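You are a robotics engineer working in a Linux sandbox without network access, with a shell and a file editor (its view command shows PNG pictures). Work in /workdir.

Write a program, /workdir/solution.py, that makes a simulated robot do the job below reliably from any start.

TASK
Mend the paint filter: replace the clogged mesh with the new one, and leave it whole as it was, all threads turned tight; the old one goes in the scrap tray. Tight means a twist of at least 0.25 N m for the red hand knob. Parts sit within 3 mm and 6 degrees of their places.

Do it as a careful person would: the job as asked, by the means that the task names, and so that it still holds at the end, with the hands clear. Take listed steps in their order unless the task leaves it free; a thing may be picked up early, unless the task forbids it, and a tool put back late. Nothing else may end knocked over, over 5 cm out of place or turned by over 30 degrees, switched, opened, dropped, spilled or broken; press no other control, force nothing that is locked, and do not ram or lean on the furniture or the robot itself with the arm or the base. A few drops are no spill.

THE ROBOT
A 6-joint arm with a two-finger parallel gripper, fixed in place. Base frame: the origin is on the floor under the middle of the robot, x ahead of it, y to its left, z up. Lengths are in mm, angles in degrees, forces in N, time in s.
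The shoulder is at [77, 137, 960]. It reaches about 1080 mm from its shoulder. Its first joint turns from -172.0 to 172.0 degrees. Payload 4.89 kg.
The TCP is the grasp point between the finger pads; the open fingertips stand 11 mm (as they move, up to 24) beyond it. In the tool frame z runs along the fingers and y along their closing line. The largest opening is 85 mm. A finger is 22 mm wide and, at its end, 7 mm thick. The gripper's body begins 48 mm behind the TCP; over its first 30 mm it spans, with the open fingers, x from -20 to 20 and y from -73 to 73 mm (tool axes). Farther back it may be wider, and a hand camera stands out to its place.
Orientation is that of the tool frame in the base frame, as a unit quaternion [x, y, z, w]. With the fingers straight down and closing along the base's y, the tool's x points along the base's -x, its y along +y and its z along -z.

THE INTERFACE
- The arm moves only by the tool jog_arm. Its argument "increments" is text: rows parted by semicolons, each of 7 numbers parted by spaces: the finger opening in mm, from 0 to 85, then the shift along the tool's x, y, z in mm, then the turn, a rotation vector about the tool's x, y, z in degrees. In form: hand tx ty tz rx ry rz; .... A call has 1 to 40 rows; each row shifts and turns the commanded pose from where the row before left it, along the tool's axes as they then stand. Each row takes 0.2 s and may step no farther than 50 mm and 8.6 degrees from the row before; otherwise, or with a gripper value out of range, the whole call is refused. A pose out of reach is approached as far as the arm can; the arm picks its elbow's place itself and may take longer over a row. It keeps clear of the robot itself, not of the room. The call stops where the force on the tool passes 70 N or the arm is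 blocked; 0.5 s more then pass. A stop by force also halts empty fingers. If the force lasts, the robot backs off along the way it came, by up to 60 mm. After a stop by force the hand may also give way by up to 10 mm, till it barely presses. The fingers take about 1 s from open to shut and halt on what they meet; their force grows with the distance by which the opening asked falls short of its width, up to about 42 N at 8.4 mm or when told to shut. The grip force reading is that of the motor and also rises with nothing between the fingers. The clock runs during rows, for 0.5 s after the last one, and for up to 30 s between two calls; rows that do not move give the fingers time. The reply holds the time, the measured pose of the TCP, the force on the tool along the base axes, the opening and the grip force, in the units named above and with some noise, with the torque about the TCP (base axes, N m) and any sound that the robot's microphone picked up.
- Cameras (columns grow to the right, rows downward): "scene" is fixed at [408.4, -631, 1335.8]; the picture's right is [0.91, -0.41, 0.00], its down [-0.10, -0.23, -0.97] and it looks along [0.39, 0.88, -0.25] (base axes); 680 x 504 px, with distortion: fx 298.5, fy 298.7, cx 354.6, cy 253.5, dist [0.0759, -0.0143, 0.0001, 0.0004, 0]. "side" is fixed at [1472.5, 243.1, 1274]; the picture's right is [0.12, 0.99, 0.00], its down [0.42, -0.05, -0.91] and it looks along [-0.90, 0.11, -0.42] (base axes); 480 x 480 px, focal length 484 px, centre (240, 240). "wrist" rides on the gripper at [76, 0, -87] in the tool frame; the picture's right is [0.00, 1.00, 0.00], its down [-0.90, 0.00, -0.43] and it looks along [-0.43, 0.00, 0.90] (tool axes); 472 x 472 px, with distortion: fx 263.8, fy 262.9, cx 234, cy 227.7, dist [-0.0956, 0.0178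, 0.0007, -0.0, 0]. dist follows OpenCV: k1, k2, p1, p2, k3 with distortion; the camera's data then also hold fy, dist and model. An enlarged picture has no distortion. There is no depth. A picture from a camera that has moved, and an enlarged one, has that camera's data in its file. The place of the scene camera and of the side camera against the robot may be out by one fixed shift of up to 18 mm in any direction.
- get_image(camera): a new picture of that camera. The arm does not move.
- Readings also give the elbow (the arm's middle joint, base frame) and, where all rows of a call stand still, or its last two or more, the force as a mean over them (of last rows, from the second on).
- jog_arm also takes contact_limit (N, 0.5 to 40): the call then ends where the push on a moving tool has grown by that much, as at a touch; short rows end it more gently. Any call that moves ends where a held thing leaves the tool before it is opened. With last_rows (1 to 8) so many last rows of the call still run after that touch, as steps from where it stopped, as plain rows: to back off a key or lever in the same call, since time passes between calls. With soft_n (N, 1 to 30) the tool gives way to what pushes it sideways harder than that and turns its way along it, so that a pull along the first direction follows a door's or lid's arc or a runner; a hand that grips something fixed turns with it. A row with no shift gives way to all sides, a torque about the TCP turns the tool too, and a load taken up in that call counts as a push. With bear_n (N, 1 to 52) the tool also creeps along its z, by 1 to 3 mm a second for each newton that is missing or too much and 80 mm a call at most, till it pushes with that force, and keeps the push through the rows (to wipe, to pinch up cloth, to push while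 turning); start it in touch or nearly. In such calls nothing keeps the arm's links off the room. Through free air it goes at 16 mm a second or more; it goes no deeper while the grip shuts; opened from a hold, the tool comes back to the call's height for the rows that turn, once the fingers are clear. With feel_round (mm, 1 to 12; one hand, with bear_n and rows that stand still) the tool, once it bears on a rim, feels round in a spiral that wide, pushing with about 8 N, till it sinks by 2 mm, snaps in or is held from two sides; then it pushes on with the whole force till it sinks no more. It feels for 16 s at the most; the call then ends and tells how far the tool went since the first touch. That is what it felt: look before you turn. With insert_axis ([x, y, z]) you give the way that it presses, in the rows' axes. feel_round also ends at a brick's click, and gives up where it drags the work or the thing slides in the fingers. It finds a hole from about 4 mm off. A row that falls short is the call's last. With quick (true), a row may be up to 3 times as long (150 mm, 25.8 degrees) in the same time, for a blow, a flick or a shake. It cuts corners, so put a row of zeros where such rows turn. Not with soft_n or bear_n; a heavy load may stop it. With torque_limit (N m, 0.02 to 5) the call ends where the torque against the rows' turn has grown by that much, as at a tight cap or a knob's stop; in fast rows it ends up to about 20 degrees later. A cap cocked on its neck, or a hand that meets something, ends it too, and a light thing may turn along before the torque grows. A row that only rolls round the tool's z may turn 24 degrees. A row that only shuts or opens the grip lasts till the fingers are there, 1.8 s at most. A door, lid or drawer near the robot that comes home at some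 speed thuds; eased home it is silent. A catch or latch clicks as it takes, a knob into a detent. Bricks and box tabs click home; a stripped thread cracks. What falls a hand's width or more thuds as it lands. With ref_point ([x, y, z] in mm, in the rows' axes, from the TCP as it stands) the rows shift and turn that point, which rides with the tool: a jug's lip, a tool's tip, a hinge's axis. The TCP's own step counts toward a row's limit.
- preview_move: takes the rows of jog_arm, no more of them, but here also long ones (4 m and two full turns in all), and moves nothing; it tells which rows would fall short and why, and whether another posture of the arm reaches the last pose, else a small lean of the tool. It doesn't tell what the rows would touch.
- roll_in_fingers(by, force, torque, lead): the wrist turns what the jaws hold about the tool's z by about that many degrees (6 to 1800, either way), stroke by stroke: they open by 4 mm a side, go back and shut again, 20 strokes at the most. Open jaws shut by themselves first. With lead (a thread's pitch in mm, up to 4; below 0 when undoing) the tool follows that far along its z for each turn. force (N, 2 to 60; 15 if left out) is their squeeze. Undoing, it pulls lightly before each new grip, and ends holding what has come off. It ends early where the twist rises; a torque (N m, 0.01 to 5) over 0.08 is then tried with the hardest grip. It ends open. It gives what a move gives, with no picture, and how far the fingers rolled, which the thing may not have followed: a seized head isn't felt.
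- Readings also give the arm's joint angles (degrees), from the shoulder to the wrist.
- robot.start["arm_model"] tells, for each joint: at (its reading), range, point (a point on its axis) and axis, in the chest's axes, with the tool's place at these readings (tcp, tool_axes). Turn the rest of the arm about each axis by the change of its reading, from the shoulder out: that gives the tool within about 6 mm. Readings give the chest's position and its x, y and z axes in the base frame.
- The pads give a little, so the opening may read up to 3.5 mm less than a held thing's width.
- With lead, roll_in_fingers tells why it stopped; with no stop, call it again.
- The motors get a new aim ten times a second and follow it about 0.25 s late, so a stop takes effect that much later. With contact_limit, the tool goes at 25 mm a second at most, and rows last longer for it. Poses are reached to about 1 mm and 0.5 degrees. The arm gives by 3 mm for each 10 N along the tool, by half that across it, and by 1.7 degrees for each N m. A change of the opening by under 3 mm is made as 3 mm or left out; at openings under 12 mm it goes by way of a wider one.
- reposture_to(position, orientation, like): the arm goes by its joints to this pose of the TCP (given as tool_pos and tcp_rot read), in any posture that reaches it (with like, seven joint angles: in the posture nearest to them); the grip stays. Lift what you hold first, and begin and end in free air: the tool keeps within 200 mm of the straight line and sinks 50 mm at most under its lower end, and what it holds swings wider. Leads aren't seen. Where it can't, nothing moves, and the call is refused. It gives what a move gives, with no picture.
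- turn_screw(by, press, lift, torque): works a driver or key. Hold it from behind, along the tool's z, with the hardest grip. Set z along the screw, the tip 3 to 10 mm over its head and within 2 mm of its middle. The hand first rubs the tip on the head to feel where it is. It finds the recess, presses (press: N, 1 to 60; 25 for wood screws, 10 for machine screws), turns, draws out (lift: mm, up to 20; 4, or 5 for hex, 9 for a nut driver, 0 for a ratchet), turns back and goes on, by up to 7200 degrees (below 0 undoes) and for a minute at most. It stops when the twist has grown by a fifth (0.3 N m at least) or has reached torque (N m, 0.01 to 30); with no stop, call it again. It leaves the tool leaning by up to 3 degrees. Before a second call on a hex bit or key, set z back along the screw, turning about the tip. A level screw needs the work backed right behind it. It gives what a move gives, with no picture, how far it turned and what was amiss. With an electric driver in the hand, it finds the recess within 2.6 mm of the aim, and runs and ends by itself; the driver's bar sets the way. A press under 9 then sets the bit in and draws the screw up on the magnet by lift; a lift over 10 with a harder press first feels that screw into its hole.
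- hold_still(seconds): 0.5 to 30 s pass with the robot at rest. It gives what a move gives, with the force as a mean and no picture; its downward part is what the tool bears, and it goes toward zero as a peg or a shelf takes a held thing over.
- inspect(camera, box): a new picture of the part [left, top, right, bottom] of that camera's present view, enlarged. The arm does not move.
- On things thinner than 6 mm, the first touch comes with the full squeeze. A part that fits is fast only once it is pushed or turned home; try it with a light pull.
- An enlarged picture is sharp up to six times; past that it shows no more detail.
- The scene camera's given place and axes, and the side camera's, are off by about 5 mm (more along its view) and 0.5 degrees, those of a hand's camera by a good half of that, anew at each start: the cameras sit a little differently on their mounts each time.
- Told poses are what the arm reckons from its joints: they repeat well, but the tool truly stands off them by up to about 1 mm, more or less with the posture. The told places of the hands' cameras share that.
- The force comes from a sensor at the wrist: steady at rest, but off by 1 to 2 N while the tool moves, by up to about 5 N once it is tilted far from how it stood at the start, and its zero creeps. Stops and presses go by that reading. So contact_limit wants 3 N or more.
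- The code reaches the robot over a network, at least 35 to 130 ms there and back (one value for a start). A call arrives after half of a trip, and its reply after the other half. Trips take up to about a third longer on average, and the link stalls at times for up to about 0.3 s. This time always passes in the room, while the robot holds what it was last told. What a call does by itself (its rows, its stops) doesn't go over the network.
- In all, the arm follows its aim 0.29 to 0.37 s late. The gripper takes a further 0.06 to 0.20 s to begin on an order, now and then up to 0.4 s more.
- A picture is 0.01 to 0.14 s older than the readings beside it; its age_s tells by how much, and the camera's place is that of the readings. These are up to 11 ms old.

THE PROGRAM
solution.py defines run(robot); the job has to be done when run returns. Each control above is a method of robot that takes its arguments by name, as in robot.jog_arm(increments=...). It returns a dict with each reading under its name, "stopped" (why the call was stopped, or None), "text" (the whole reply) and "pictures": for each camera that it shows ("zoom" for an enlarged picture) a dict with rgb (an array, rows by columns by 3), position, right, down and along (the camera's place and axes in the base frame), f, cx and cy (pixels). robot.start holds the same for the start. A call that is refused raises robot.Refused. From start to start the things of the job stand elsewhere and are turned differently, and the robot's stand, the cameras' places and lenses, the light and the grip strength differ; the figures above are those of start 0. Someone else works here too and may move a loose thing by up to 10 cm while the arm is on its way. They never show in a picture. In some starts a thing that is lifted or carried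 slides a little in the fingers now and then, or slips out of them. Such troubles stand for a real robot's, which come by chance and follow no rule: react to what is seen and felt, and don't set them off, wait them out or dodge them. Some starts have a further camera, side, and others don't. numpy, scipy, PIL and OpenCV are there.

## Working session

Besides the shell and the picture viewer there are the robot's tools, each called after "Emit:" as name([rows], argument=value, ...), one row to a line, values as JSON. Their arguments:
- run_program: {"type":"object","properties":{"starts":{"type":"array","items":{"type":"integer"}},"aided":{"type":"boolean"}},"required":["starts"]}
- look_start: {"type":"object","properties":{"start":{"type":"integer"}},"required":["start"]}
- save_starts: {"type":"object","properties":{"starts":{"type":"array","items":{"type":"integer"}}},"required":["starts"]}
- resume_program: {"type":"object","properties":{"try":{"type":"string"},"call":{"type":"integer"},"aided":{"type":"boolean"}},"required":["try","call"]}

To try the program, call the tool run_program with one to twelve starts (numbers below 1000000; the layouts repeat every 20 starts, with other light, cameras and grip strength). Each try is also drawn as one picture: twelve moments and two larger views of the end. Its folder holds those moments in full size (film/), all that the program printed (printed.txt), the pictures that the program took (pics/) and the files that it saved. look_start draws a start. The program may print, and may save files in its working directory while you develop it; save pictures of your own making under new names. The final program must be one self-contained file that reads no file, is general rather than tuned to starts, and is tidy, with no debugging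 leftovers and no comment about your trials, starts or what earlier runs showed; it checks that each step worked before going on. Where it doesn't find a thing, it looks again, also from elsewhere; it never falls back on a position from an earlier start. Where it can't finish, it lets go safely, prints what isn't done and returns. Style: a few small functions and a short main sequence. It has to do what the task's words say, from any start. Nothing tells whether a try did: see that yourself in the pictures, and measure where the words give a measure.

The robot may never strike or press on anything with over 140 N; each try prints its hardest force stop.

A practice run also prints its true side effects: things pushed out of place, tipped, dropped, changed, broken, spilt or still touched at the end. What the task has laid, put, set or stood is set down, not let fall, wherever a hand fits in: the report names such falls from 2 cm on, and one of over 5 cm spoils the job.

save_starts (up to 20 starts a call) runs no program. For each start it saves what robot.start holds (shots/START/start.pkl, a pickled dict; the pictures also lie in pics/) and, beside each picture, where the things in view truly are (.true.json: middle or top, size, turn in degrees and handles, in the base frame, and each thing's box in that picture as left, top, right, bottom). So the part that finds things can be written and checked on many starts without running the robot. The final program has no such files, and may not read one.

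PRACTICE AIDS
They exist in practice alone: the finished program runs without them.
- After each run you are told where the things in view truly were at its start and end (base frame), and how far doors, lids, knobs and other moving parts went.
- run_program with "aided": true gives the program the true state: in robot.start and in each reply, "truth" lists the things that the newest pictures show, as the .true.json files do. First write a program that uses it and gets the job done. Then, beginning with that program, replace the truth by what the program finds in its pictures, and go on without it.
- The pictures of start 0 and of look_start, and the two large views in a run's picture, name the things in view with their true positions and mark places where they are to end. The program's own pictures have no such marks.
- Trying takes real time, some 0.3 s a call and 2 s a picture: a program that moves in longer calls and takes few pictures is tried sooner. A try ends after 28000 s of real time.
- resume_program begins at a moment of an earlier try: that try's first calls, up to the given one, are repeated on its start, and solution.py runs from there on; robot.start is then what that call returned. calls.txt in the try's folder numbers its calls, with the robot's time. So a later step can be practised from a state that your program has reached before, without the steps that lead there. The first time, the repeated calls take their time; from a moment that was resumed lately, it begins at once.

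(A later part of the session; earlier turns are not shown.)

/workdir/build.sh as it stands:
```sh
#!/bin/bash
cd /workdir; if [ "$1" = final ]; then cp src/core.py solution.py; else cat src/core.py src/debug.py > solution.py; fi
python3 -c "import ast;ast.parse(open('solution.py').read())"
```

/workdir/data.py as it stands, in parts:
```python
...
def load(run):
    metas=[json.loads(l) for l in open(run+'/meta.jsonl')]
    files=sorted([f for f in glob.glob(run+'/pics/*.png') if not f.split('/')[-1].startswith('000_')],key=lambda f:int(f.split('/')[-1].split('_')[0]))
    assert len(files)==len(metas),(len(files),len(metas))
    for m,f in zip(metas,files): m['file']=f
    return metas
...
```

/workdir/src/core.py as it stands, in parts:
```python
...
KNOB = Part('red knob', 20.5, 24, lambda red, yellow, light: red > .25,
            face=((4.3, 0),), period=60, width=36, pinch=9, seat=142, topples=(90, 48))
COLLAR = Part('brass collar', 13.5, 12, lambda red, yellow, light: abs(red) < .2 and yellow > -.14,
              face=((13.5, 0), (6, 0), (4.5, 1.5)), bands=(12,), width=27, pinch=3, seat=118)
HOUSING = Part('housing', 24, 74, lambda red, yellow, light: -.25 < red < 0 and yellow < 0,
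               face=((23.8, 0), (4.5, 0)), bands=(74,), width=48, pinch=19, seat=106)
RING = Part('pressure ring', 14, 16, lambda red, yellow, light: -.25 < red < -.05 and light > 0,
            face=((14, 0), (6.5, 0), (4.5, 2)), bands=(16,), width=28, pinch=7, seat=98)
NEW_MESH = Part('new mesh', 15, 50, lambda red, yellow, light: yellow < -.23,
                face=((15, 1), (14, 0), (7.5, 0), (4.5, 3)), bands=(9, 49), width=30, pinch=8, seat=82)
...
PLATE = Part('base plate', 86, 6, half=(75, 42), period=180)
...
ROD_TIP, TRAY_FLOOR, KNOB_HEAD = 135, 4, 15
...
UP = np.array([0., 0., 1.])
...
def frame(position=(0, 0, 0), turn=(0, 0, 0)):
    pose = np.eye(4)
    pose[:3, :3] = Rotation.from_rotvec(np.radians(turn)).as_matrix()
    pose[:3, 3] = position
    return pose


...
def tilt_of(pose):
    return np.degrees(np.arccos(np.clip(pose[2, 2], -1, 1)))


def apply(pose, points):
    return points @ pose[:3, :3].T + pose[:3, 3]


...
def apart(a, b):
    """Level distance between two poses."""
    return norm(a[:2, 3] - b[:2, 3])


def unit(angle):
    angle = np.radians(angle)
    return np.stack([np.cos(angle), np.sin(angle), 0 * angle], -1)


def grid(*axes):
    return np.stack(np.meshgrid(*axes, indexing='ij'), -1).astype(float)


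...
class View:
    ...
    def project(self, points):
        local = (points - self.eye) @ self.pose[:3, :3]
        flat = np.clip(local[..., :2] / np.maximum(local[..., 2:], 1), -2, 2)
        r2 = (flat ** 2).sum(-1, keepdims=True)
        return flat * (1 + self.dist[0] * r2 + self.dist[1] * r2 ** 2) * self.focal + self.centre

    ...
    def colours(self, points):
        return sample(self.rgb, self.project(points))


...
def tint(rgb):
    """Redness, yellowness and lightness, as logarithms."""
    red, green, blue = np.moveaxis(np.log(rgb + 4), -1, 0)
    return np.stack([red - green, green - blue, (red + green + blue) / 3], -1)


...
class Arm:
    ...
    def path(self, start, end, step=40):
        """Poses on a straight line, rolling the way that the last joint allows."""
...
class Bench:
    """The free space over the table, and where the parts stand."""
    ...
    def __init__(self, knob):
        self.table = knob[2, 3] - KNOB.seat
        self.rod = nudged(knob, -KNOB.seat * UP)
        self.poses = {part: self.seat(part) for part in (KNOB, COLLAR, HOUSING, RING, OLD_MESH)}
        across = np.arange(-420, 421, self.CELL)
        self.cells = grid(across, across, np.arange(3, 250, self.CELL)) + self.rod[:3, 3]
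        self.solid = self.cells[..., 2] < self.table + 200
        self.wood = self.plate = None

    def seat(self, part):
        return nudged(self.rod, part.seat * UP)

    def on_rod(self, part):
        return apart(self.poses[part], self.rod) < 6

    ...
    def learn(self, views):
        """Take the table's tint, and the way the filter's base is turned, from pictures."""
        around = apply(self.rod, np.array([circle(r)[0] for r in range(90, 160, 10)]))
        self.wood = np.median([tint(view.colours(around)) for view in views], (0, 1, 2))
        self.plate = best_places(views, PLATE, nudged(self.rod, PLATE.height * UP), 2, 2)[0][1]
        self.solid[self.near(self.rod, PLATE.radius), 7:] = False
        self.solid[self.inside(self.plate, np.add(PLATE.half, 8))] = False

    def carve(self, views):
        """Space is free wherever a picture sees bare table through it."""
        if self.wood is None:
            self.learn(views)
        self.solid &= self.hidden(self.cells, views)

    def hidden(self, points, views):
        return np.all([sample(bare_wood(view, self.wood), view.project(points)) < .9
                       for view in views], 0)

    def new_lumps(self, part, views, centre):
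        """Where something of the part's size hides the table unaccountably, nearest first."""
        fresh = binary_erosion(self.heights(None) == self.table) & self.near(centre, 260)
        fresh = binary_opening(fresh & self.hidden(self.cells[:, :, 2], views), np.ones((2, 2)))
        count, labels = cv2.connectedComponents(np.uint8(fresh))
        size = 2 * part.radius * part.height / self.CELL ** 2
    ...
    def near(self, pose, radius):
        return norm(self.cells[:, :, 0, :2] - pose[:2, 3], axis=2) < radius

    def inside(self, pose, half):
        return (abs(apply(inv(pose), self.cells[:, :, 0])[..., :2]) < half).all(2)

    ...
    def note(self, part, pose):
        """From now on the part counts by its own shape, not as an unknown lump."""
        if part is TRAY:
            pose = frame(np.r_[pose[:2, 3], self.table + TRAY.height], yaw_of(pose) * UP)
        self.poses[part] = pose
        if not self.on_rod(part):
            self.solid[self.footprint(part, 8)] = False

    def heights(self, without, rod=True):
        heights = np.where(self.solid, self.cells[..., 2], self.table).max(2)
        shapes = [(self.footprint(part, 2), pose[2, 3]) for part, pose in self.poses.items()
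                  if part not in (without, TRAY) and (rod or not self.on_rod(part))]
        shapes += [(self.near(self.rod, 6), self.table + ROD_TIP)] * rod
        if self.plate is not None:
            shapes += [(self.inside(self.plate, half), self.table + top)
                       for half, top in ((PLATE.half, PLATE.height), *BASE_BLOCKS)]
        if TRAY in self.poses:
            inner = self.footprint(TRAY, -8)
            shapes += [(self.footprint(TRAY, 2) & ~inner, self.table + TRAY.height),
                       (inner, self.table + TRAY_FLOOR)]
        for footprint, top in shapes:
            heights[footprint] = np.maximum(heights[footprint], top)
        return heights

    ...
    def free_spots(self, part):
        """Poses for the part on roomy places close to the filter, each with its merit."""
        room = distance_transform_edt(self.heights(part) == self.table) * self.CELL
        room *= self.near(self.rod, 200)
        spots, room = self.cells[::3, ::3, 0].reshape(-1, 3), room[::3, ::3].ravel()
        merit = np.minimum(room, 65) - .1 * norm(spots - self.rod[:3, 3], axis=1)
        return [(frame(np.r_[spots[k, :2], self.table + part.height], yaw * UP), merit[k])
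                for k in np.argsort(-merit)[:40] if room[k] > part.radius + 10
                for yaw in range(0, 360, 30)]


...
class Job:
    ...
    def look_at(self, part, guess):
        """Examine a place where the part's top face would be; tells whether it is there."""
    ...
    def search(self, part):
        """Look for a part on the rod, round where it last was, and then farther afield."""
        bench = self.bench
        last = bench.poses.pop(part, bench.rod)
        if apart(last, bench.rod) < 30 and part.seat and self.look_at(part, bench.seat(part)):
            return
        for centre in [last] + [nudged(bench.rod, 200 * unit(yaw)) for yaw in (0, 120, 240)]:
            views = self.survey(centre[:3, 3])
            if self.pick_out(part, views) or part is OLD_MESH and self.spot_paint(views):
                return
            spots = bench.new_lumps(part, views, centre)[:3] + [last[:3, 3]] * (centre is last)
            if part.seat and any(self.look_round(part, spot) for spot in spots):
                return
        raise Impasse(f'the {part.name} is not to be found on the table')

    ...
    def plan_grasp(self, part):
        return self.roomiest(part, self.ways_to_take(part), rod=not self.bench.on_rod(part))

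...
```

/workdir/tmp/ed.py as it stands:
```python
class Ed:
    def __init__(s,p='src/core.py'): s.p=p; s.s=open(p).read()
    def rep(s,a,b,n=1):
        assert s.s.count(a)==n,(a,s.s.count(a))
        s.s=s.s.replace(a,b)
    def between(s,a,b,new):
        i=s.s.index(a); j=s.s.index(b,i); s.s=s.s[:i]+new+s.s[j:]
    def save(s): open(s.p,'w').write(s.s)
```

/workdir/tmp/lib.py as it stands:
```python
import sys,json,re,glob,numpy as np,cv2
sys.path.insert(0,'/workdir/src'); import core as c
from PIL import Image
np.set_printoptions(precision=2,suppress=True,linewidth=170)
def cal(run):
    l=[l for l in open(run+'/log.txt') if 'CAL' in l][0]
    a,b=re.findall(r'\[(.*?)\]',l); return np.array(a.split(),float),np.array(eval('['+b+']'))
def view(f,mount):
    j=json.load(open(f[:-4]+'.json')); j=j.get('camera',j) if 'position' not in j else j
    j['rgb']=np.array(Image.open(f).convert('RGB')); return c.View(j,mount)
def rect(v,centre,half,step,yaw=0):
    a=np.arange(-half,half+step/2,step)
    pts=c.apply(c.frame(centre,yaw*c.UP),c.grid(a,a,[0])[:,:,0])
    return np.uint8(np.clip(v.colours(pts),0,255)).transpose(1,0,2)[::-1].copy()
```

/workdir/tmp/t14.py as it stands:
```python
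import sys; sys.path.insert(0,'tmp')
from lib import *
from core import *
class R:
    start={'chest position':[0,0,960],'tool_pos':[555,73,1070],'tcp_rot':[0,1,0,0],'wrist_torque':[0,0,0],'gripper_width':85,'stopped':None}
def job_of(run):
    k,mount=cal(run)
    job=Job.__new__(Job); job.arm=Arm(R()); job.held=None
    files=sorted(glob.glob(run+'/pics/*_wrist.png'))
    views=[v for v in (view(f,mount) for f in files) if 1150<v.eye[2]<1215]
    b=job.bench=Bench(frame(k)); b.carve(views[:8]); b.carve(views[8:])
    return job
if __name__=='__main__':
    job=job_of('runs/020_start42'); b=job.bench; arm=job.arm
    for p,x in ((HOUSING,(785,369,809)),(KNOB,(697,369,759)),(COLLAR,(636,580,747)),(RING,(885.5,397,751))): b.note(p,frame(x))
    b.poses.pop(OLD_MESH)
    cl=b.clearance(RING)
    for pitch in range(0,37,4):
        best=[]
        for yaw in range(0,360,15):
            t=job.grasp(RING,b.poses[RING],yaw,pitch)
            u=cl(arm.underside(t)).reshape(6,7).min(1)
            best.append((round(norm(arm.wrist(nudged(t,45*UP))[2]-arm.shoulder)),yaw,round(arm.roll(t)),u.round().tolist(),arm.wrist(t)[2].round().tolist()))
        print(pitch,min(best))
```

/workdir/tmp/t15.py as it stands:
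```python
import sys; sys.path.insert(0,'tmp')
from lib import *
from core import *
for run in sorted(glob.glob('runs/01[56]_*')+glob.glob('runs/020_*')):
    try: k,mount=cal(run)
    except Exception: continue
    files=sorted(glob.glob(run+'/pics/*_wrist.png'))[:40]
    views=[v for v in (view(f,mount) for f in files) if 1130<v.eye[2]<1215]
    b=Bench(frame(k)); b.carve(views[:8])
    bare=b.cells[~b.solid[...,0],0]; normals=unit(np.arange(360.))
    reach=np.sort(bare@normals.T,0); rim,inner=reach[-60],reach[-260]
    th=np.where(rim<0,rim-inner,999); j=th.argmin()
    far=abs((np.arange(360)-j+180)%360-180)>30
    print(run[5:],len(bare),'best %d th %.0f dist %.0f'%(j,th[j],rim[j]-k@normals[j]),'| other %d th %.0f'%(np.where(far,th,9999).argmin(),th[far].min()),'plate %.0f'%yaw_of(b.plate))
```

```bash
cd /workdir && cat > tmp/t16.py <<'EOF'
import sys; sys.path.insert(0,'tmp')
from lib import *
from core import *
rows=[]
for run in ['runs/020_start%d'%n for n in (33,34,35,36,39,40)]:
    k,mount=cal(run)
    files=sorted(glob.glob(run+'/pics/*_wrist.png'))[:40]
    views=[v for v in (view(f,mount) for f in files) if 1130<v.eye[2]<1215][:8]
    b=Bench(frame(k)); b.carve(views)
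    a=np.arange(-420,421,3.)
    pts=apply(b.rod,grid(a,a,[0])[:,:,0]) if 0 else grid(a,a,[0])[:,:,0]+b.rod[:3,3]
    st=[]
    for v in views:
        px=v.project(pts); ok=(px>0).all(-1)&(px<471).all(-1)&(px[...,1]<300)
        st.append(np.where(ok[...,None],v.colours(pts),np.nan))
    med=np.nan_to_num(np.nanmedian(st,0)).astype(np.uint8).transpose(1,0,2)[::-1,:,::-1]
    h=b.heights(None)-b.table
    im=cv2.applyColorMap(np.uint8(np.clip(h*1.25,0,255)),cv2.COLORMAP_JET); im[h==0]=255
    im=cv2.resize(im.transpose(1,0,2)[::-1],med.shape[:2],interpolation=cv2.INTER_NEAREST)
    rows.append(np.vstack([med,im]))
cv2.imwrite('tmp/m.png',np.hstack(rows))
EOF
python3 tmp/t16.py 2>/dev/null
```

```text
(no output)
```

View /workdir/tmp/m.png

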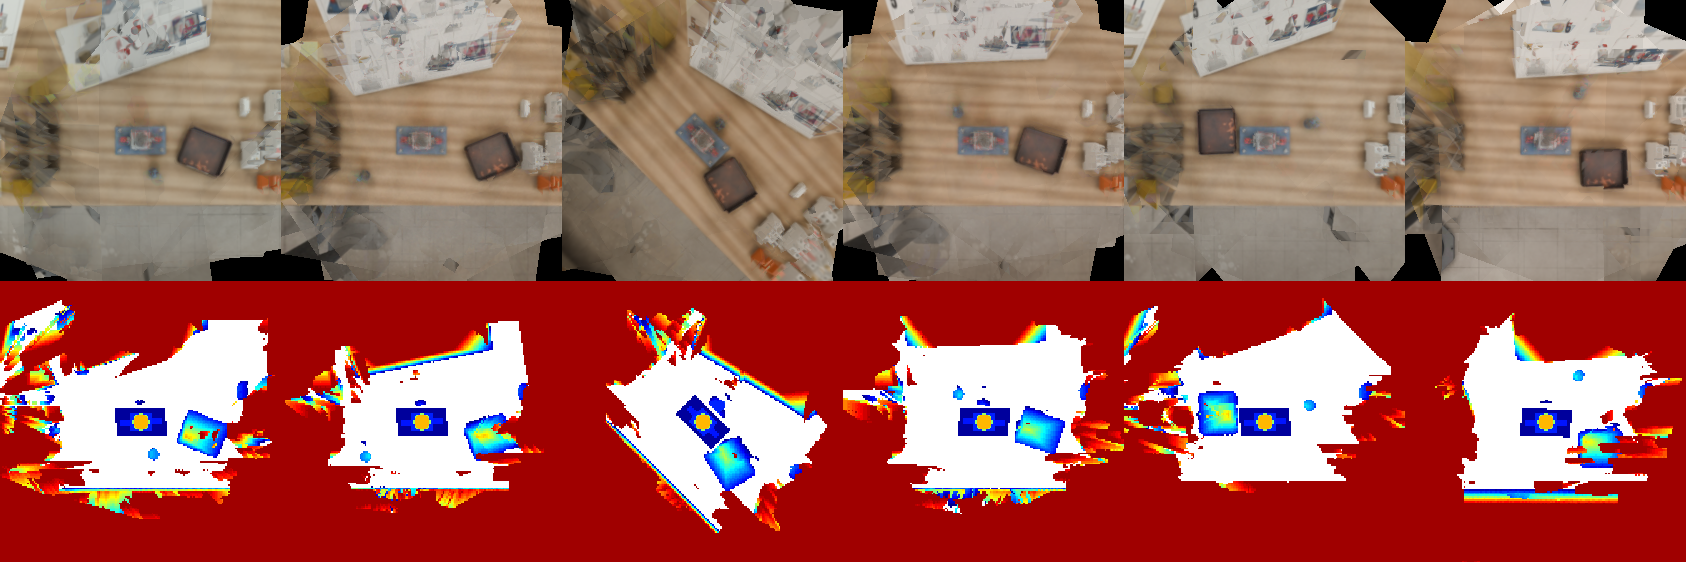

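```bash
cd /workdir && sed -i 's/bare=b.cells\[~b.solid\[...,0\],0\]/bare=b.cells[~b.solid.any(2),0]/' tmp/t15.py && python3 tmp/t15.py | awk '{print $1,$4,$6,$8,"|",$11,$13}' | column -c 200
```

```text
bash: column: command not found
```

```bash
cd /workdir && python3 tmp/t15.py | awk '{printf "%s %s th%s d%s |%s th%s   ", $1,$4,$6,$8,$11,$13; if(NR%3==0)print ""}'
```

```text
015_start1 270 th10 d200 |211 th24   015_start10 274 th11 d200 |179 th21   015_start11 180 th15 d245 |266 th18   
015_start12 269 th9 d183 |156 th31   015_start13 271 th9 d183 |161 th32   015_start14 269 th10 d195 |207 th37   
015_start16 270 th10 d205 |209 th36   015_start18 270 th10 d185 |169 th20   015_start2 270 th10 d195 |212 th28   
015_start5 272 th11 d200 |180 th20   015_start6 270 th5 d195 |180 th25   015_start9 271 th9 d180 |149 th33   
016_start20 270 th10 d195 |186 th20   016_start21 270 th10 d195 |185 th24   016_start22 273 th10 d193 |165 th21   
016_start23 269 th9 d198 |177 th23   016_start24 182 th35 d264 |149 th35   016_start25 271 th10 d189 |211 th29   
016_start26 270 th10 d195 |162 th36   016_start27 271 th12 d194 |218 th31   016_start28 271 th9 d189 |180 th20   
016_start29 271 th10 d181 |177 th25   016_start30 271 th11 d194 |227 th30   020_start32 269 th12 d193 |170 th19   
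020_start33 270 th10 d195 |226 th31   020_start34 270 th10 d195 |181 th26   020_start35 226 th12 d194 |138 th24   
020_start36 270 th10 d195 |222 th34   020_start37 271 th11 d194 |184 th16   020_start38 270 th10 d205 |148 th27   
020_start39 269 th10 d175 |207 th32   020_start40 273 th12 d190 |176 th21   020_start41 269 th9 d174 |144 th24   
020_start42 270 th10 d195 |223 th26   020_start43 269 th10 d190 |213 th43   
```

```bash
cd /workdir && cat > tmp/t15.py <<'EOF'
import sys,time; sys.path.insert(0,'tmp')
from lib import *
from core import *
out=[]
for run in sorted(glob.glob('runs/01[56]_*')+glob.glob('runs/020_*')):
    try: k,mount=cal(run)
    except Exception: continue
    files=sorted(glob.glob(run+'/pics/*_wrist.png'))[:40]
    views=[v for v in (view(f,mount) for f in files) if 1130<v.eye[2]<1215][:8]
    rod=np.r_[k[:2],k[2]-142]; t=time.time()
    strip=grid(np.arange(100,400,5),np.arange(-240,241,20),[0])[:,:,0]; res=[]
    for yaw in range(0,360,2):
        pts=apply(frame(rod,yaw*UP),strip)
        y=np.mean([tint(v.colours(pts))[...,1] for v in views],0)
        step=np.percentile(y[:-3]-y[3:],20,axis=1); j=step.argmax()
        res.append((step[j],yaw,107+5*j,(rod+(107+5*j)*unit(yaw))@unit(yaw)<0))
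    res=[r for r in res if r[3]]
    b=max(res); o=max(r for r in res if abs((r[1]-b[1]+180)%360-180)>20)
    out.append('%s %.3f %d %d |%.3f %d'%(run[5:],*b[:3],*o[:2]))
for i in range(0,len(out),3): print('   '.join(out[i:i+3]))
print(time.time()-t)
EOF
python3 tmp/t15.py
```

```text
015_start1 0.074 270 197 |0.006 198   015_start10 0.082 270 197 |0.013 178   015_start11 0.059 270 197 |0.003 196
015_start12 0.118 270 197 |0.003 194   015_start13 0.089 270 192 |0.003 242   015_start14 0.083 270 197 |0.003 194
015_start16 0.069 270 197 |0.003 176   015_start18 0.072 270 197 |0.004 166   015_start2 0.086 270 192 |0.001 198
015_start5 0.093 270 197 |0.010 180   015_start6 0.112 270 197 |0.004 200   015_start9 0.109 270 197 |0.001 190
016_start20 0.111 270 197 |0.013 182   016_start21 0.102 270 197 |0.003 200   016_start22 0.095 270 197 |0.002 170
016_start23 0.097 270 197 |0.008 182   016_start24 0.115 270 197 |0.002 190   016_start25 0.092 270 197 |0.001 192
016_start26 0.083 270 197 |0.001 172   016_start27 0.092 270 197 |0.004 208   016_start28 0.111 270 197 |0.004 196
016_start29 0.113 270 197 |-0.001 188   016_start30 0.091 270 192 |0.002 160   020_start32 0.078 270 197 |0.008 182
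020_start33 0.084 270 192 |0.004 180   020_start34 0.095 270 197 |0.004 194   020_start35 0.080 224 192 |0.000 162
020_start36 0.096 270 197 |0.003 170   020_start37 0.114 270 197 |0.002 190   020_start38 0.067 270 202 |0.010 176
020_start39 0.064 270 197 |0.002 234   020_start40 0.098 270 197 |0.003 180   020_start41 0.110 270 197 |0.005 188
020_start42 0.099 270 197 |0.007 248   020_start43 0.092 270 197 |0.004 176
0.6229121685028076
```

```bash
cd /workdir && cat > tmp/e21.py <<'EOF'
import sys; sys.path.insert(0,'tmp')
from ed import Ed
e=Ed()
e.rep('''        self.wood = self.plate = None
''','''        self.inland = np.full(self.cells.shape[:2], np.inf)    # distance from the table's edge
        self.wood = self.plate = None
''')
e.rep('''        self.solid[self.inside(self.plate, np.add(PLATE.half, 8))] = False

''','''        self.solid[self.inside(self.plate, np.add(PLATE.half, 8))] = False

    def find_edge(self, views):
        """Nothing stands past the edge that faces the robot: a line where the wood's tint ends."""
        strip, lines = grid(np.arange(100, 400, 5), np.arange(-240, 241, 20), [0])[:, :, 0], []
        for yaw in range(0, 360, 2):
            points = apply(frame(self.rod[:3, 3], yaw * UP), strip)
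            yellow = np.mean([tint(view.colours(points))[..., 1] for view in views], 0)
            steps = np.percentile(yellow[:-3] - yellow[3:], 20, axis=1)
            offset = points[steps.argmax() + 1, 0] @ unit(yaw)
            lines.append((steps.max() * (offset < 0), yaw, offset))
        step, yaw, offset = max(lines)
        if step > .035:
            self.inland = offset - self.cells[:, :, 0] @ unit(yaw)
            self.solid[self.inland < 10] = False

''')
e.rep('''        if self.wood is None:
            self.learn(views)
''','''        if self.wood is None:
            self.learn(views)
            self.find_edge(views)
''')
e.rep('''        shapes += [(self.near(self.rod, 6), self.table + ROD_TIP)] * rod
''','''        shapes += [(self.near(self.rod, 6), self.table + ROD_TIP)] * rod
        shapes += [(self.inland < 10, self.table + 1)]
''')
e.rep('''        room *= self.near(self.rod, 200)
''','''        room = np.minimum(room, self.inland / 2) * self.near(self.rod, 200)
''')
e.rep('''        if apart(last, bench.rod) < 30 and part.seat and self.look_at(part, bench.seat(part)):
            return
''','''        if part.seat and self.look_at(part, bench.seat(part)) and bench.on_rod(part):
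            return
        bench.poses.pop(part, None)
''')
e.save()
EOF
python3 tmp/e21.py && ./build.sh && cat > tmp/t17.py <<'EOF'
import sys; sys.path.insert(0,'tmp')
from t14 import *
job=job_of('runs/020_start42'); b=job.bench; arm=job.arm
for p,x in ((HOUSING,(785,369,809)),(KNOB,(697,369,759)),(COLLAR,(636,580,747)),(RING,(885.5,397,751))): b.note(p,frame(x))
t,g=job.plan_grasp(RING); print(t[:3,3],180-tilt_of(t),g.min())
job=job_of('runs/019_start31'); b=job.bench
b.note(NEW_MESH,frame((455,470,785))); b.note(KNOB,frame((480.5,397.7,751.5),(0,0,6)))
t,g=job.plan_grasp(KNOB); print(t[:3,3],180-tilt_of(t),g.min(),(g==0).sum())
EOF
python3 tmp/t17.py
```

```text
[881.99 397.94 763.06] 12.000000000000028 30.413812651491096
[475.05 385.45 760.95] 50.0 29.154759474226502 0
```

Emit:
run_program(starts=[34,42,44,45,46,47,48,49,50,51,52,53])

```text
start 34: the program ran to its end; ended at 880 s after 446 calls; force stops 0; side effects: none; picture: runs/021_start34/film.png
truly, at the start (base frame, mm): new mesh middle [391.0, 420.0, 760.0], turned 169.0 degrees; filter housing middle [560.0, 525.0, 804.0], turned 0.0 degrees; brass seal collar middle [560.0, 525.0, 847.0], turned 0.0 degrees; red hand knob middle [560.0, 525.0, 865.0], turned 0.0 degrees; scrap tray top [764.0, 480.0, 739.0], turned 22.0 degrees; steel upright middle [210.0, 550.0, 827.0], turned 0.0 degrees; steel upright middle [210.0, 460.0, 827.0], turned 0.0 degrees; steel upright middle [300.0, 550.0, 827.0], turned 0.0 degrees; steel upright middle [300.0, 460.0, 827.0], turned 0.0 degrees; rock wool slab middle [255.0, 660.0, 826.0], turned 0.0 degrees; upright socket box middle [205.0, 388.0, 790.0], turned 0.0 degrees; short top track middle [-40.0, 397.0, 748.0], turned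 0.0 degrees
truly, at the end (base frame, mm): new mesh middle [560.0, 525.0, 792.0], turned 168.0 degrees; filter housing middle [560.0, 525.0, 804.0], turned 35.0 degrees; brass seal collar middle [560.0, 525.0, 847.0], turned 90.0 degrees; red hand knob middle [560.0, 525.0, 865.0], turned 87.0 degrees; clogged mesh middle [741.0, 470.0, 764.0], turned 0.0 degrees; scrap tray top [764.0, 480.0, 739.0], turned 22.0 degrees; leaflet middle [546.0, 794.0, 868.0], turned 12.0 degrees; steel upright middle [300.0, 550.0, 827.0], turned 0.0 degrees; steel upright middle [300.0, 460.0, 827.0], turned 0.0 degrees; scrap tray middle [764.0, 480.0, 750.0], turned 22.0 degrees; rock wool slab middle [255.0, 660.0, 826.0], turned 0.0 degrees; steel upright middle [210.0, 550.0, 827.0], turned 0.0 degrees; black leakage switch middle [878.0, 480.0, 772.0], turned 0.0 degrees; steel upright middle [210.0, 460.0, 827.0], turned 0.0 degrees; white blanking piece middle [865.0, 620.0, 746.0], turned 0.0 degrees; upright socket box middle [205.0, 388.0, 790.0], turned 0.0 degrees
Looking again: the housing is not where it was.

start 42: the program ran to its end; ended at 881 s after 419 calls; force stops 0; side effects: none; picture: runs/021_start42/film.png
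truly, at the start (base frame, mm): new mesh middle [585.0, 461.0, 760.0], turned 89.0 degrees; filter housing middle [710.0, 475.0, 804.0], turned 0.0 degrees; brass seal collar middle [710.0, 475.0, 847.0], turned 0.0 degrees; red hand knob middle [710.0, 475.0, 865.0], turned 0.0 degrees; scrap tray top [820.0, 616.0, 739.0], turned -3.0 degrees; steel upright middle [360.0, 500.0, 827.0], turned 0.0 degrees; rock wool slab middle [405.0, 610.0, 826.0], turned 0.0 degrees; steel upright middle [360.0, 410.0, 827.0], turned 0.0 degrees; leaflet middle [105.0, 789.0, 868.0], turned 0.0 degrees; steel upright middle [450.0, 500.0, 827.0], turned 0.0 degrees; steel upright middle [450.0, 410.0, 827.0], turned 0.0 degrees; upright socket box middle [355.0, 338.0, 790.0], turned 0.0 degrees; short top track middle [110.0, 347.0, 748.0], turned 0.0 degrees
truly, at the end (base frame, mm): new mesh middle [710.0, 475.0, 792.0], turned -45.0 degrees; filter housing middle [710.0, 475.0, 804.0], turned 0.0 degrees; brass seal collar middle [710.0, 475.0, 847.0], turned 15.0 degrees; red hand knob middle [710.0, 475.0, 865.0], turned 88.0 degrees; clogged mesh middle [859.0, 608.0, 764.0], turned 0.0 degrees; scrap tray top [820.0, 616.0, 739.0], turned -3.0 degrees; scrap tray middle [820.0, 616.0, 750.0], turned -3.0 degrees; steel upright middle [450.0, 500.0, 827.0], turned 0.0 degrees; steel upright middle [450.0, 410.0, 827.0], turned 0.0 degrees; leaflet middle [769.0, 803.0, 868.0], turned -1.0 degrees; rock wool slab middle [405.0, 610.0, 826.0], turned 0.0 degrees; steel upright middle [360.0, 500.0, 827.0], turned 0.0 degrees; black leakage switch middle [1028.0, 430.0, 772.0], turned 0.0 degrees; steel upright middle [360.0, 410.0, 827.0], turned 0.0 degrees; white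 blanking piece middle [1015.0, 570.0, 746.0], turned 0.0 degrees; upright socket box middle [355.0, 338.0, 790.0], turned 0.0 degrees

start 44: the program ran to its end; ended at 878 s after 418 calls; force stops 0; side effects: none; picture: runs/021_start44/film.png
truly, at the start (base frame, mm): new mesh middle [520.0, 305.0, 760.0], turned -62.0 degrees; filter housing middle [610.0, 375.0, 804.0], turned 0.0 degrees; brass seal collar middle [610.0, 375.0, 847.0], turned 0.0 degrees; red hand knob middle [610.0, 375.0, 865.0], turned 0.0 degrees; scrap tray top [800.0, 303.0, 739.0], turned 25.0 degrees
truly, at the end (base frame, mm): new mesh middle [610.0, 375.0, 792.0], turned -76.0 degrees; filter housing middle [610.0, 374.0, 804.0], turned -40.0 degrees; brass seal collar middle [610.0, 375.0, 847.0], turned 7.0 degrees; red hand knob middle [610.0, 375.0, 865.0], turned 25.0 degrees; clogged mesh middle [793.0, 317.0, 764.0], turned -90.0 degrees; scrap tray top [800.0, 303.0, 739.0], turned 25.0 degrees; leaflet middle [639.0, 647.0, 868.0], turned 16.0 degrees; steel upright middle [350.0, 400.0, 827.0], turned 0.0 degrees; steel upright middle [350.0, 310.0, 827.0], turned 0.0 degrees; scrap tray middle [800.0, 303.0, 750.0], turned 25.0 degrees; rock wool slab middle [305.0, 510.0, 826.0], turned 0.0 degrees; black leakage switch middle [928.0, 330.0, 772.0], turned 0.0 degrees; steel upright middle [260.0, 400.0, 827.0], turned 0.0 degrees; steel upright middle [260.0, 310.0, 827.0], turned 0.0 degrees; white blanking piece middle [915.0, 470.0, 746.0], turned 0.0 degrees; upright socket box middle [255.0, 238.0, 790.0], turned 0.0 degrees
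Looking again: the housing slipped out of the fingers.

start 45: the program ran to its end; ended at 916 s after 429 calls; force stops 0; side effects: none; picture: runs/021_start45/film.png
truly, at the start (base frame, mm): new mesh middle [437.0, 487.0, 760.0], turned 32.0 degrees; filter housing middle [610.0, 525.0, 804.0], turned 0.0 degrees; brass seal collar middle [610.0, 525.0, 847.0], turned 0.0 degrees; red hand knob middle [610.0, 525.0, 865.0], turned 0.0 degrees; scrap tray top [789.0, 624.0, 739.0], turned -20.0 degrees; steel upright middle [260.0, 550.0, 827.0], turned 0.0 degrees; steel upright middle [260.0, 460.0, 827.0], turned 0.0 degrees; short top track middle [10.0, 397.0, 748.0], turned 0.0 degrees; upright socket box middle [255.0, 388.0, 790.0], turned 0.0 degrees; rock wool slab middle [305.0, 660.0, 826.0], turned 0.0 degrees; steel upright middle [350.0, 550.0, 827.0], turned 0.0 degrees; steel upright middle [350.0, 460.0, 827.0], turned 0.0 degrees; leaflet middle [5.0, 839.0, 868.0], turned 0.0 degrees
truly, at the end (base frame, mm): new mesh middle [610.0, 525.0, 792.0], turned -134.0 degrees; filter housing middle [610.0, 525.0, 804.0], turned 0.0 degrees; brass seal collar middle [610.0, 525.0, 847.0], turned 0.0 degrees; red hand knob middle [610.0, 525.0, 865.0], turned 83.0 degrees; clogged mesh middle [802.0, 630.0, 764.0], turned 57.0 degrees; scrap tray top [789.0, 624.0, 739.0], turned -20.0 degrees; steel upright middle [350.0, 550.0, 827.0], turned 0.0 degrees; steel upright middle [350.0, 460.0, 827.0], turned 0.0 degrees; scrap tray middle [789.0, 624.0, 750.0], turned -20.0 degrees; rock wool slab middle [305.0, 660.0, 826.0], turned 0.0 degrees; steel upright middle [260.0, 550.0, 827.0], turned 0.0 degrees;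 black leakage switch middle [928.0, 480.0, 772.0], turned 0.0 degrees; steel upright middle [260.0, 460.0, 827.0], turned 0.0 degrees; leaflet middle [603.0, 901.0, 868.0], turned -8.0 degrees; white blanking piece middle [915.0, 620.0, 746.0], turned 0.0 degrees; upright socket box middle [255.0, 388.0, 790.0], turned 0.0 degrees
Looking again: the pressure ring is not where it was.

start 46: the program ran to its end; ended at 901 s after 447 calls; force stops 0; side effects: none; picture: runs/021_start46/film.png
truly, at the start (base frame, mm): new mesh middle [374.0, 420.0, 760.0], turned -30.0 degrees; filter housing middle [510.0, 525.0, 804.0], turned 0.0 degrees; brass seal collar middle [510.0, 525.0, 847.0], turned 0.0 degrees; red hand knob middle [510.0, 525.0, 865.0], turned 0.0 degrees; scrap tray top [688.0, 534.0, 739.0], turned 16.0 degrees
truly, at the end (base frame, mm): new mesh middle [510.0, 525.0, 792.0], turned -101.0 degrees; filter housing middle [510.0, 525.0, 804.0], turned 116.0 degrees; brass seal collar middle [510.0, 524.0, 847.0], turned 0.0 degrees; red hand knob middle [510.0, 525.0, 865.0], turned 82.0 degrees; clogged mesh middle [687.0, 534.0, 764.0], turned -90.0 degrees; scrap tray top [688.0, 534.0, 739.0], turned 16.0 degrees; scrap tray middle [688.0, 534.0, 750.0], turned 16.0 degrees; steel upright middle [250.0, 550.0, 827.0], turned 0.0 degrees; steel upright middle [250.0, 460.0, 827.0], turned 0.0 degrees; rock wool slab middle [205.0, 660.0, 826.0], turned 0.0 degrees; leaflet middle [584.0, 870.0, 868.0], turned 19.0 degrees; black leakage switch middle [828.0, 480.0, 772.0], turned 0.0 degrees; steel upright middle [160.0, 550.0, 827.0], turned 0.0 degrees; white blanking piece middle [815.0, 620.0, 746.0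], turned 0.0 degrees; orange surge cartridge middle [865.0, 400.0, 760.0], turned 0.0 degrees; red main switch middle [898.0, 510.0, 772.0], turned 0.0 degrees
Looking again: the new mesh is not where it was.

start 47: the program ran to its end; ended at 868 s after 421 calls; force stops 0; side effects: none; picture: runs/021_start47/film.png
truly, at the start (base frame, mm): new mesh middle [674.0, 231.0, 760.0], turned 75.0 degrees; filter housing middle [660.0, 375.0, 804.0], turned 0.0 degrees; brass seal collar middle [660.0, 375.0, 847.0], turned 0.0 degrees; red hand knob middle [660.0, 375.0, 865.0], turned 0.0 degrees; scrap tray top [841.0, 302.0, 739.0], turned -21.0 degrees; steel upright middle [400.0, 310.0, 827.0], turned 0.0 degrees; upright socket box middle [305.0, 238.0, 790.0], turned 0.0 degrees
truly, at the end (base frame, mm): new mesh middle [661.0, 375.0, 792.0], turned 120.0 degrees; filter housing middle [661.0, 375.0, 804.0], turned -18.0 degrees; brass seal collar middle [661.0, 375.0, 847.0], turned 0.0 degrees; red hand knob middle [660.0, 375.0, 865.0], turned 25.0 degrees; clogged mesh middle [845.0, 314.0, 764.0], turned 0.0 degrees; scrap tray top [841.0, 302.0, 739.0], turned -21.0 degrees; steel upright middle [400.0, 400.0, 827.0], turned 0.0 degrees; scrap tray middle [841.0, 302.0, 750.0], turned -21.0 degrees; steel upright middle [400.0, 310.0, 827.0], turned 0.0 degrees; rock wool slab middle [355.0, 510.0, 826.0], turned 0.0 degrees; leaflet middle [663.0, 734.0, 868.0], turned 3.0 degrees; steel upright middle [310.0, 400.0, 827.0], turned 0.0 degrees; black leakage switch middle [978.0, 330.0, 772.0], turned 0.0 degrees; steel upright middle [310.0, 310.0, 827.0], turned 0.0 degrees; white blanking piece middle [965.0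, 470.0, 746.0], turned 0.0 degrees; upright socket box middle [305.0, 238.0, 790.0], turned 0.0 degrees
Looking again: the housing has slid down in the fingers.

start 48: the program ran to its end; ended at 867 s after 415 calls; force stops 0; side effects: none; picture: runs/021_start48/film.png
truly, at the start (base frame, mm): new mesh middle [486.0, 536.0, 760.0], turned 88.0 degrees; filter housing middle [510.0, 475.0, 804.0], turned 0.0 degrees; brass seal collar middle [510.0, 475.0, 847.0], turned 0.0 degrees; red hand knob middle [510.0, 475.0, 865.0], turned 0.0 degrees; scrap tray top [661.0, 392.0, 739.0], turned 21.0 degrees; steel upright middle [250.0, 410.0, 827.0], turned 0.0 degrees; steel upright middle [160.0, 410.0, 827.0], turned 0.0 degrees; steel upright middle [250.0, 500.0, 827.0], turned 0.0 degrees; upright socket box middle [155.0, 338.0, 790.0], turned 0.0 degrees; steel upright middle [160.0, 500.0, 827.0], turned 0.0 degrees; rock wool slab middle [205.0, 610.0, 826.0], turned 0.0 degrees
truly, at the end (base frame, mm): new mesh middle [510.0, 475.0, 792.0], turned -17.0 degrees; filter housing middle [510.0, 475.0, 804.0], turned 15.0 degrees; brass seal collar middle [510.0, 475.0, 847.0], turned 1.0 degrees; red hand knob middle [510.0, 475.0, 865.0], turned 86.0 degrees; clogged mesh middle [662.0, 391.0, 764.0], turned -120.0 degrees; scrap tray top [661.0, 392.0, 739.0], turned 21.0 degrees; scrap tray middle [661.0, 392.0, 750.0], turned 21.0 degrees; steel upright middle [250.0, 500.0, 827.0], turned 0.0 degrees; steel upright middle [250.0, 410.0, 827.0], turned 0.0 degrees; rock wool slab middle [205.0, 610.0, 826.0], turned 0.0 degrees; leaflet middle [610.0, 823.0, 868.0], turned 11.0 degrees; steel upright middle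 [160.0, 500.0, 827.0], turned 0.0 degrees; black leakage switch middle [828.0, 430.0, 772.0], turned 0.0 degrees; steel upright middle [160.0, 410.0, 827.0], turned 0.0 degrees; white blanking piece middle [815.0, 570.0, 746.0], turned 0.0 degrees; upright socket box middle [155.0, 338.0, 790.0], turned 0.0 degrees

start 49: the program ran to its end; ended at 836 s after 397 calls; force stops 0; side effects: none; picture: runs/021_start49/film.png
truly, at the start (base frame, mm): new mesh middle [606.0, 455.0, 760.0], turned -38.0 degrees; filter housing middle [610.0, 375.0, 804.0], turned 0.0 degrees; brass seal collar middle [610.0, 375.0, 847.0], turned 0.0 degrees; red hand knob middle [610.0, 375.0, 865.0], turned 0.0 degrees; scrap tray top [803.0, 322.0, 739.0], turned 8.0 degrees; steel upright middle [260.0, 400.0, 827.0], turned 0.0 degrees; steel upright middle [350.0, 400.0, 827.0], turned 0.0 degrees; rock wool slab middle [305.0, 510.0, 826.0], turned 0.0 degrees; steel upright middle [260.0, 310.0, 827.0], turned 0.0 degrees; steel upright middle [350.0, 310.0, 827.0], turned 0.0 degrees; upright socket box middle [255.0, 238.0, 790.0], turned 0.0 degrees; leaflet middle [5.0, 689.0, 868.0], turned 0.0 degrees; short top track middle [10.0, 247.0, 748.0], turned 0.0 degrees
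truly, at the end (base frame, mm): new mesh middle [611.0, 375.0, 792.0], turned 81.0 degrees; filter housing middle [611.0, 375.0, 804.0], turned 0.0 degrees; brass seal collar middle [610.0, 374.0, 847.0], turned 0.0 degrees; red hand knob middle [610.0, 375.0, 865.0], turned 26.0 degrees; clogged mesh middle [776.0, 334.0, 764.0], turned 30.0 degrees; scrap tray top [803.0, 322.0, 739.0], turned 8.0 degrees; steel upright middle [350.0, 400.0, 827.0], turned 0.0 degrees; scrap tray middle [803.0, 322.0, 750.0], turned 8.0 degrees; steel upright middle [350.0, 310.0, 827.0], turned 0.0 degrees; leaflet middle [650.0, 699.0, 868.0], turned 19.0 degrees; rock wool slab middle [305.0, 510.0, 826.0], turned 0.0 degrees; steel upright middle [260.0, 400.0, 827.0], turned 0.0 degrees; black leakage switch middle [928.0, 330.0, 772.0], turned 0.0 degrees; steel upright middle [260.0, 310.0, 827.0], turned 0.0 degrees; white blanking piece middle [915.0, 470.0, 746.0], turned 0.0 degrees; upright socket box middle [255.0, 238.0, 790.0], turned 0.0 degrees

start 50: the program ran to its end; ended at 874 s after 429 calls; force stops 0; side effects: none; picture: runs/021_start50/film.png
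truly, at the start (base frame, mm): new mesh middle [657.0, 338.0, 760.0], turned 9.0 degrees; filter housing middle [660.0, 475.0, 804.0], turned 0.0 degrees; brass seal collar middle [660.0, 475.0, 847.0], turned 0.0 degrees; red hand knob middle [660.0, 475.0, 865.0], turned 0.0 degrees; scrap tray top [731.0, 587.0, 739.0], turned 6.0 degrees; steel upright middle [400.0, 410.0, 827.0], turned 0.0 degrees; upright socket box middle [305.0, 338.0, 790.0], turned 0.0 degrees
truly, at the end (base frame, mm): new mesh middle [660.0, 475.0, 792.0], turned 23.0 degrees; filter housing middle [659.0, 475.0, 804.0], turned -151.0 degrees; brass seal collar middle [660.0, 475.0, 847.0], turned 15.0 degrees; red hand knob middle [660.0, 475.0, 865.0], turned 22.0 degrees; clogged mesh middle [731.0, 588.0, 764.0], turned 60.0 degrees; scrap tray top [731.0, 587.0, 739.0], turned 6.0 degrees; scrap tray middle [731.0, 587.0, 750.0], turned 6.0 degrees; steel upright middle [400.0, 500.0, 827.0], turned 0.0 degrees; steel upright middle [400.0, 410.0, 827.0], turned 0.0 degrees; rock wool slab middle [355.0, 610.0, 826.0], turned 0.0 degrees; leaflet middle [685.0, 826.0, 868.0], turned 2.0 degrees; black leakage switch middle [978.0, 430.0, 772.0], turned 0.0 degrees; steel upright middle [310.0, 500.0, 827.0], turned 0.0 degrees; steel upright middle [310.0, 410.0, 827.0], turned 0.0 degrees; white blanking piece middle [965.0, 570.0, 746.0], turned 0.0 degrees; upright socket box middle [305.0, 338.0, 790.0], turned 0.0 degrees
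Looking again: the housing is not where it was.

start 51: the program ran to its end; ended at 819 s after 399 calls; force stops 0; side effects: none; picture: runs/021_start51/film.png
truly, at the start (base frame, mm): new mesh middle [454.0, 470.0, 760.0], turned -98.0 degrees; filter housing middle [560.0, 475.0, 804.0], turned 0.0 degrees; brass seal collar middle [560.0, 475.0, 847.0], turned 0.0 degrees; red hand knob middle [560.0, 475.0, 865.0], turned 0.0 degrees; scrap tray top [742.0, 482.0, 739.0], turned 8.0 degrees; steel upright middle [300.0, 410.0, 827.0], turned 0.0 degrees; steel upright middle [300.0, 500.0, 827.0], turned 0.0 degrees; steel upright middle [210.0, 410.0, 827.0], turned 0.0 degrees; upright socket box middle [205.0, 338.0, 790.0], turned 0.0 degrees; steel upright middle [210.0, 500.0, 827.0], turned 0.0 degrees; rock wool slab middle [255.0, 610.0, 826.0], turned 0.0 degrees
truly, at the end (base frame, mm): new mesh middle [560.0, 475.0, 792.0], turned -123.0 degrees; filter housing middle [560.0, 474.0, 804.0], turned -1.0 degrees; brass seal collar middle [560.0, 475.0, 847.0], turned 0.0 degrees; red hand knob middle [560.0, 475.0, 865.0], turned 88.0 degrees; clogged mesh middle [743.0, 481.0, 764.0], turned -60.0 degrees; scrap tray top [742.0, 482.0, 739.0], turned 8.0 degrees; leaflet middle [612.0, 714.0, 868.0], turned 7.0 degrees; scrap tray middle [742.0, 482.0, 750.0], turned 8.0 degrees; steel upright middle [300.0, 500.0, 827.0], turned 0.0 degrees; steel upright middle [300.0, 410.0, 827.0], turned 0.0 degrees; rock wool slab middle [255.0, 610.0, 826.0], turned 0.0 degrees; steel upright middle [210.0, 500.0, 827.0], turned 0.0 degrees; black leakage switch middle [878.0, 430.0, 772.0], turned 0.0 degrees; steel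 upright middle [210.0, 410.0, 827.0], turned 0.0 degrees; white blanking piece middle [865.0, 570.0, 746.0], turned 0.0 degrees; upright socket box middle [205.0, 338.0, 790.0], turned 0.0 degrees

start 52: the program ran to its end; ended at 839 s after 399 calls; force stops 0; side effects: none; picture: runs/021_start52/film.png
truly, at the start (base frame, mm): new mesh middle [505.0, 315.0, 760.0], turned 140.0 degrees; filter housing middle [510.0, 375.0, 804.0], turned 0.0 degrees; brass seal collar middle [510.0, 375.0, 847.0], turned 0.0 degrees; red hand knob middle [510.0, 375.0, 865.0], turned 0.0 degrees; scrap tray top [654.0, 445.0, 739.0], turned 32.0 degrees; steel upright middle [250.0, 400.0, 827.0], turned 0.0 degrees; steel upright middle [250.0, 310.0, 827.0], turned 0.0 degrees; steel upright middle [160.0, 400.0, 827.0], turned 0.0 degrees; steel upright middle [160.0, 310.0, 827.0], turned 0.0 degrees; rock wool slab middle [205.0, 510.0, 826.0], turned 0.0 degrees; upright socket box middle [155.0, 238.0, 790.0], turned 0.0 degrees
truly, at the end (base frame, mm): new mesh middle [510.0, 375.0, 792.0], turned 75.0 degrees; filter housing middle [509.0, 375.0, 804.0], turned 30.0 degrees; brass seal collar middle [510.0, 375.0, 847.0], turned 14.0 degrees; red hand knob middle [510.0, 375.0, 865.0], turned 28.0 degrees; clogged mesh middle [653.0, 445.0, 764.0], turned -120.0 degrees; scrap tray top [654.0, 445.0, 739.0], turned 32.0 degrees; scrap tray middle [654.0, 445.0, 750.0], turned 32.0 degrees; steel upright middle [250.0, 400.0, 827.0], turned 0.0 degrees; steel upright middle [250.0, 310.0, 827.0], turned 0.0 degrees; rock wool slab middle [205.0, 510.0, 826.0], turned 0.0 degrees; black leakage switch middle [828.0, 330.0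, 772.0], turned 0.0 degrees; steel upright middle [160.0, 400.0, 827.0], turned 0.0 degrees; steel upright middle [160.0, 310.0, 827.0], turned 0.0 degrees; leaflet middle [508.0, 748.0, 868.0], turned 18.0 degrees; white blanking piece middle [815.0, 470.0, 746.0], turned 0.0 degrees; upright socket box middle [155.0, 238.0, 790.0], turned 0.0 degrees

start 53: the program ran to its end; ended at 805 s after 398 calls; force stops 0; side effects: none; picture: runs/021_start53/film.png
truly, at the start (base frame, mm): new mesh middle [698.0, 378.0, 760.0], turned 86.0 degrees; filter housing middle [660.0, 475.0, 804.0], turned 0.0 degrees; brass seal collar middle [660.0, 475.0, 847.0], turned 0.0 degrees; red hand knob middle [660.0, 475.0, 865.0], turned 0.0 degrees; scrap tray top [845.0, 438.0, 739.0], turned -22.0 degrees
truly, at the end (base frame, mm): new mesh middle [660.0, 475.0, 792.0], turned -154.0 degrees; filter housing middle [659.0, 475.0, 804.0], turned 19.0 degrees; brass seal collar middle [660.0, 474.0, 847.0], turned 8.0 degrees; red hand knob middle [660.0, 475.0, 865.0], turned 27.0 degrees; clogged mesh middle [822.0, 450.0, 764.0], turned -59.0 degrees; scrap tray top [845.0, 438.0, 739.0], turned -22.0 degrees; scrap tray middle [845.0, 438.0, 750.0], turned -22.0 degrees; steel upright middle [400.0, 500.0, 827.0], turned 0.0 degrees; steel upright middle [400.0, 410.0, 827.0], turned 0.0 degrees; leaflet middle [636.0, 778.0, 868.0], turned 18.0 degrees; rock wool slab middle [355.0, 610.0, 826.0], turned 0.0 degrees; black leakage switch middle [978.0, 430.0, 772.0], turned 0.0 degrees; steel upright middle [310.0, 500.0, 827.0], turned 0.0 degrees; steel upright middle [310.0, 410.0, 827.0], turned 0.0 degrees; white blanking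 piece middle [965.0, 570.0, 746.0], turned 0.0 degrees; upright socket box middle [305.0, 338.0, 790.0], turned 0.0 degrees
```

```bash
cd /workdir && grep -h -o "SEE [a-z ]* ok.*tilt [0-9]*/[0-9]*" runs/01[4-9]_*/log.txt | sed -E 's/SEE ([a-z ]*) ok.*tilt ([0-9]*)\/([0-9]*)/\1,\3/' | awk -F, '$2>100' | sort | uniq -c; grep -l "collar ok.*/1[78][0-9] az" runs/01*/log.txt; python3 - <<'EOF'
import json,glob
f=sorted(glob.glob('/workdir/shots/0/pics/*wrist*.true.json'))[0]
d=json.load(open(f)); d=d if isinstance(d,list) else d.get('things',d)
for t in d:
    if any(k in t['name'] for k in ('collar','housing','knob','mesh','ring')): print(t)
EOF
ls start0/pics; grep -l "" runs/017_*/drops.json | head -3; python3 - <<'EOF'
import json,glob,collections
c=collections.Counter()
for f in glob.glob('/workdir/runs/017_*/drops.json'):
    for d in json.load(open(f)): c[d['part'],d['truth']['tilt']]+=1
print(sorted(c.items()))
EOF
```

```text
      1 pressure ring,178
      6 pressure ring,180
     27 red knob,180
{'name': 'new mesh', 'centre': [758.0, 515.0, 760.0], 'size': [30.0, 30.0, 50.0], 'yaw': -160.0, 'tilt': 0, 'foot_top_z': [735.0, 785.0], 'box': [454, 266, 479, 285]}
{'name': 'filter housing', 'centre': [660.0, 375.0, 804.0], 'size': [48.0, 48.0, 74.0], 'yaw': 0.0, 'tilt': 0, 'foot_top_z': [767.0, 841.0], 'box': [399, 214, 458, 263]}
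{'name': 'brass seal collar', 'centre': [660.0, 375.0, 847.0], 'size': [27.0, 27.0, 12.0], 'yaw': 0.0, 'tilt': 0, 'foot_top_z': [841.0, 853.0], 'box': [433, 240, 454, 259]}
{'name': 'red hand knob', 'centre': [660.0, 375.0, 865.0], 'size': [41.0, 36.0, 24.0], 'yaw': 0.0, 'tilt': 0, 'foot_top_z': [853.0, 877.0], 'box': [439, 243, 474, 274]}
000_scene.json
000_scene.png
000_side.json
000_side.png
000_wrist.json
000_wrist.png
runs/017_start0/drops.json
runs/017_start1/drops.json
runs/017_start11/drops.json
[(('brass collar', 0), 4), (('brass collar', 180), 4), (('clogged mesh', 90), 7), (('housing', 0), 1), (('housing', 2), 1), (('housing', 90), 5), (('housing', 180), 1), (('pressure ring', 90), 2), (('pressure ring', 180), 5), (('red knob', 0), 2), (('red knob', 48), 1), (('red knob', 90), 2), (('red knob', 180), 3)]
```

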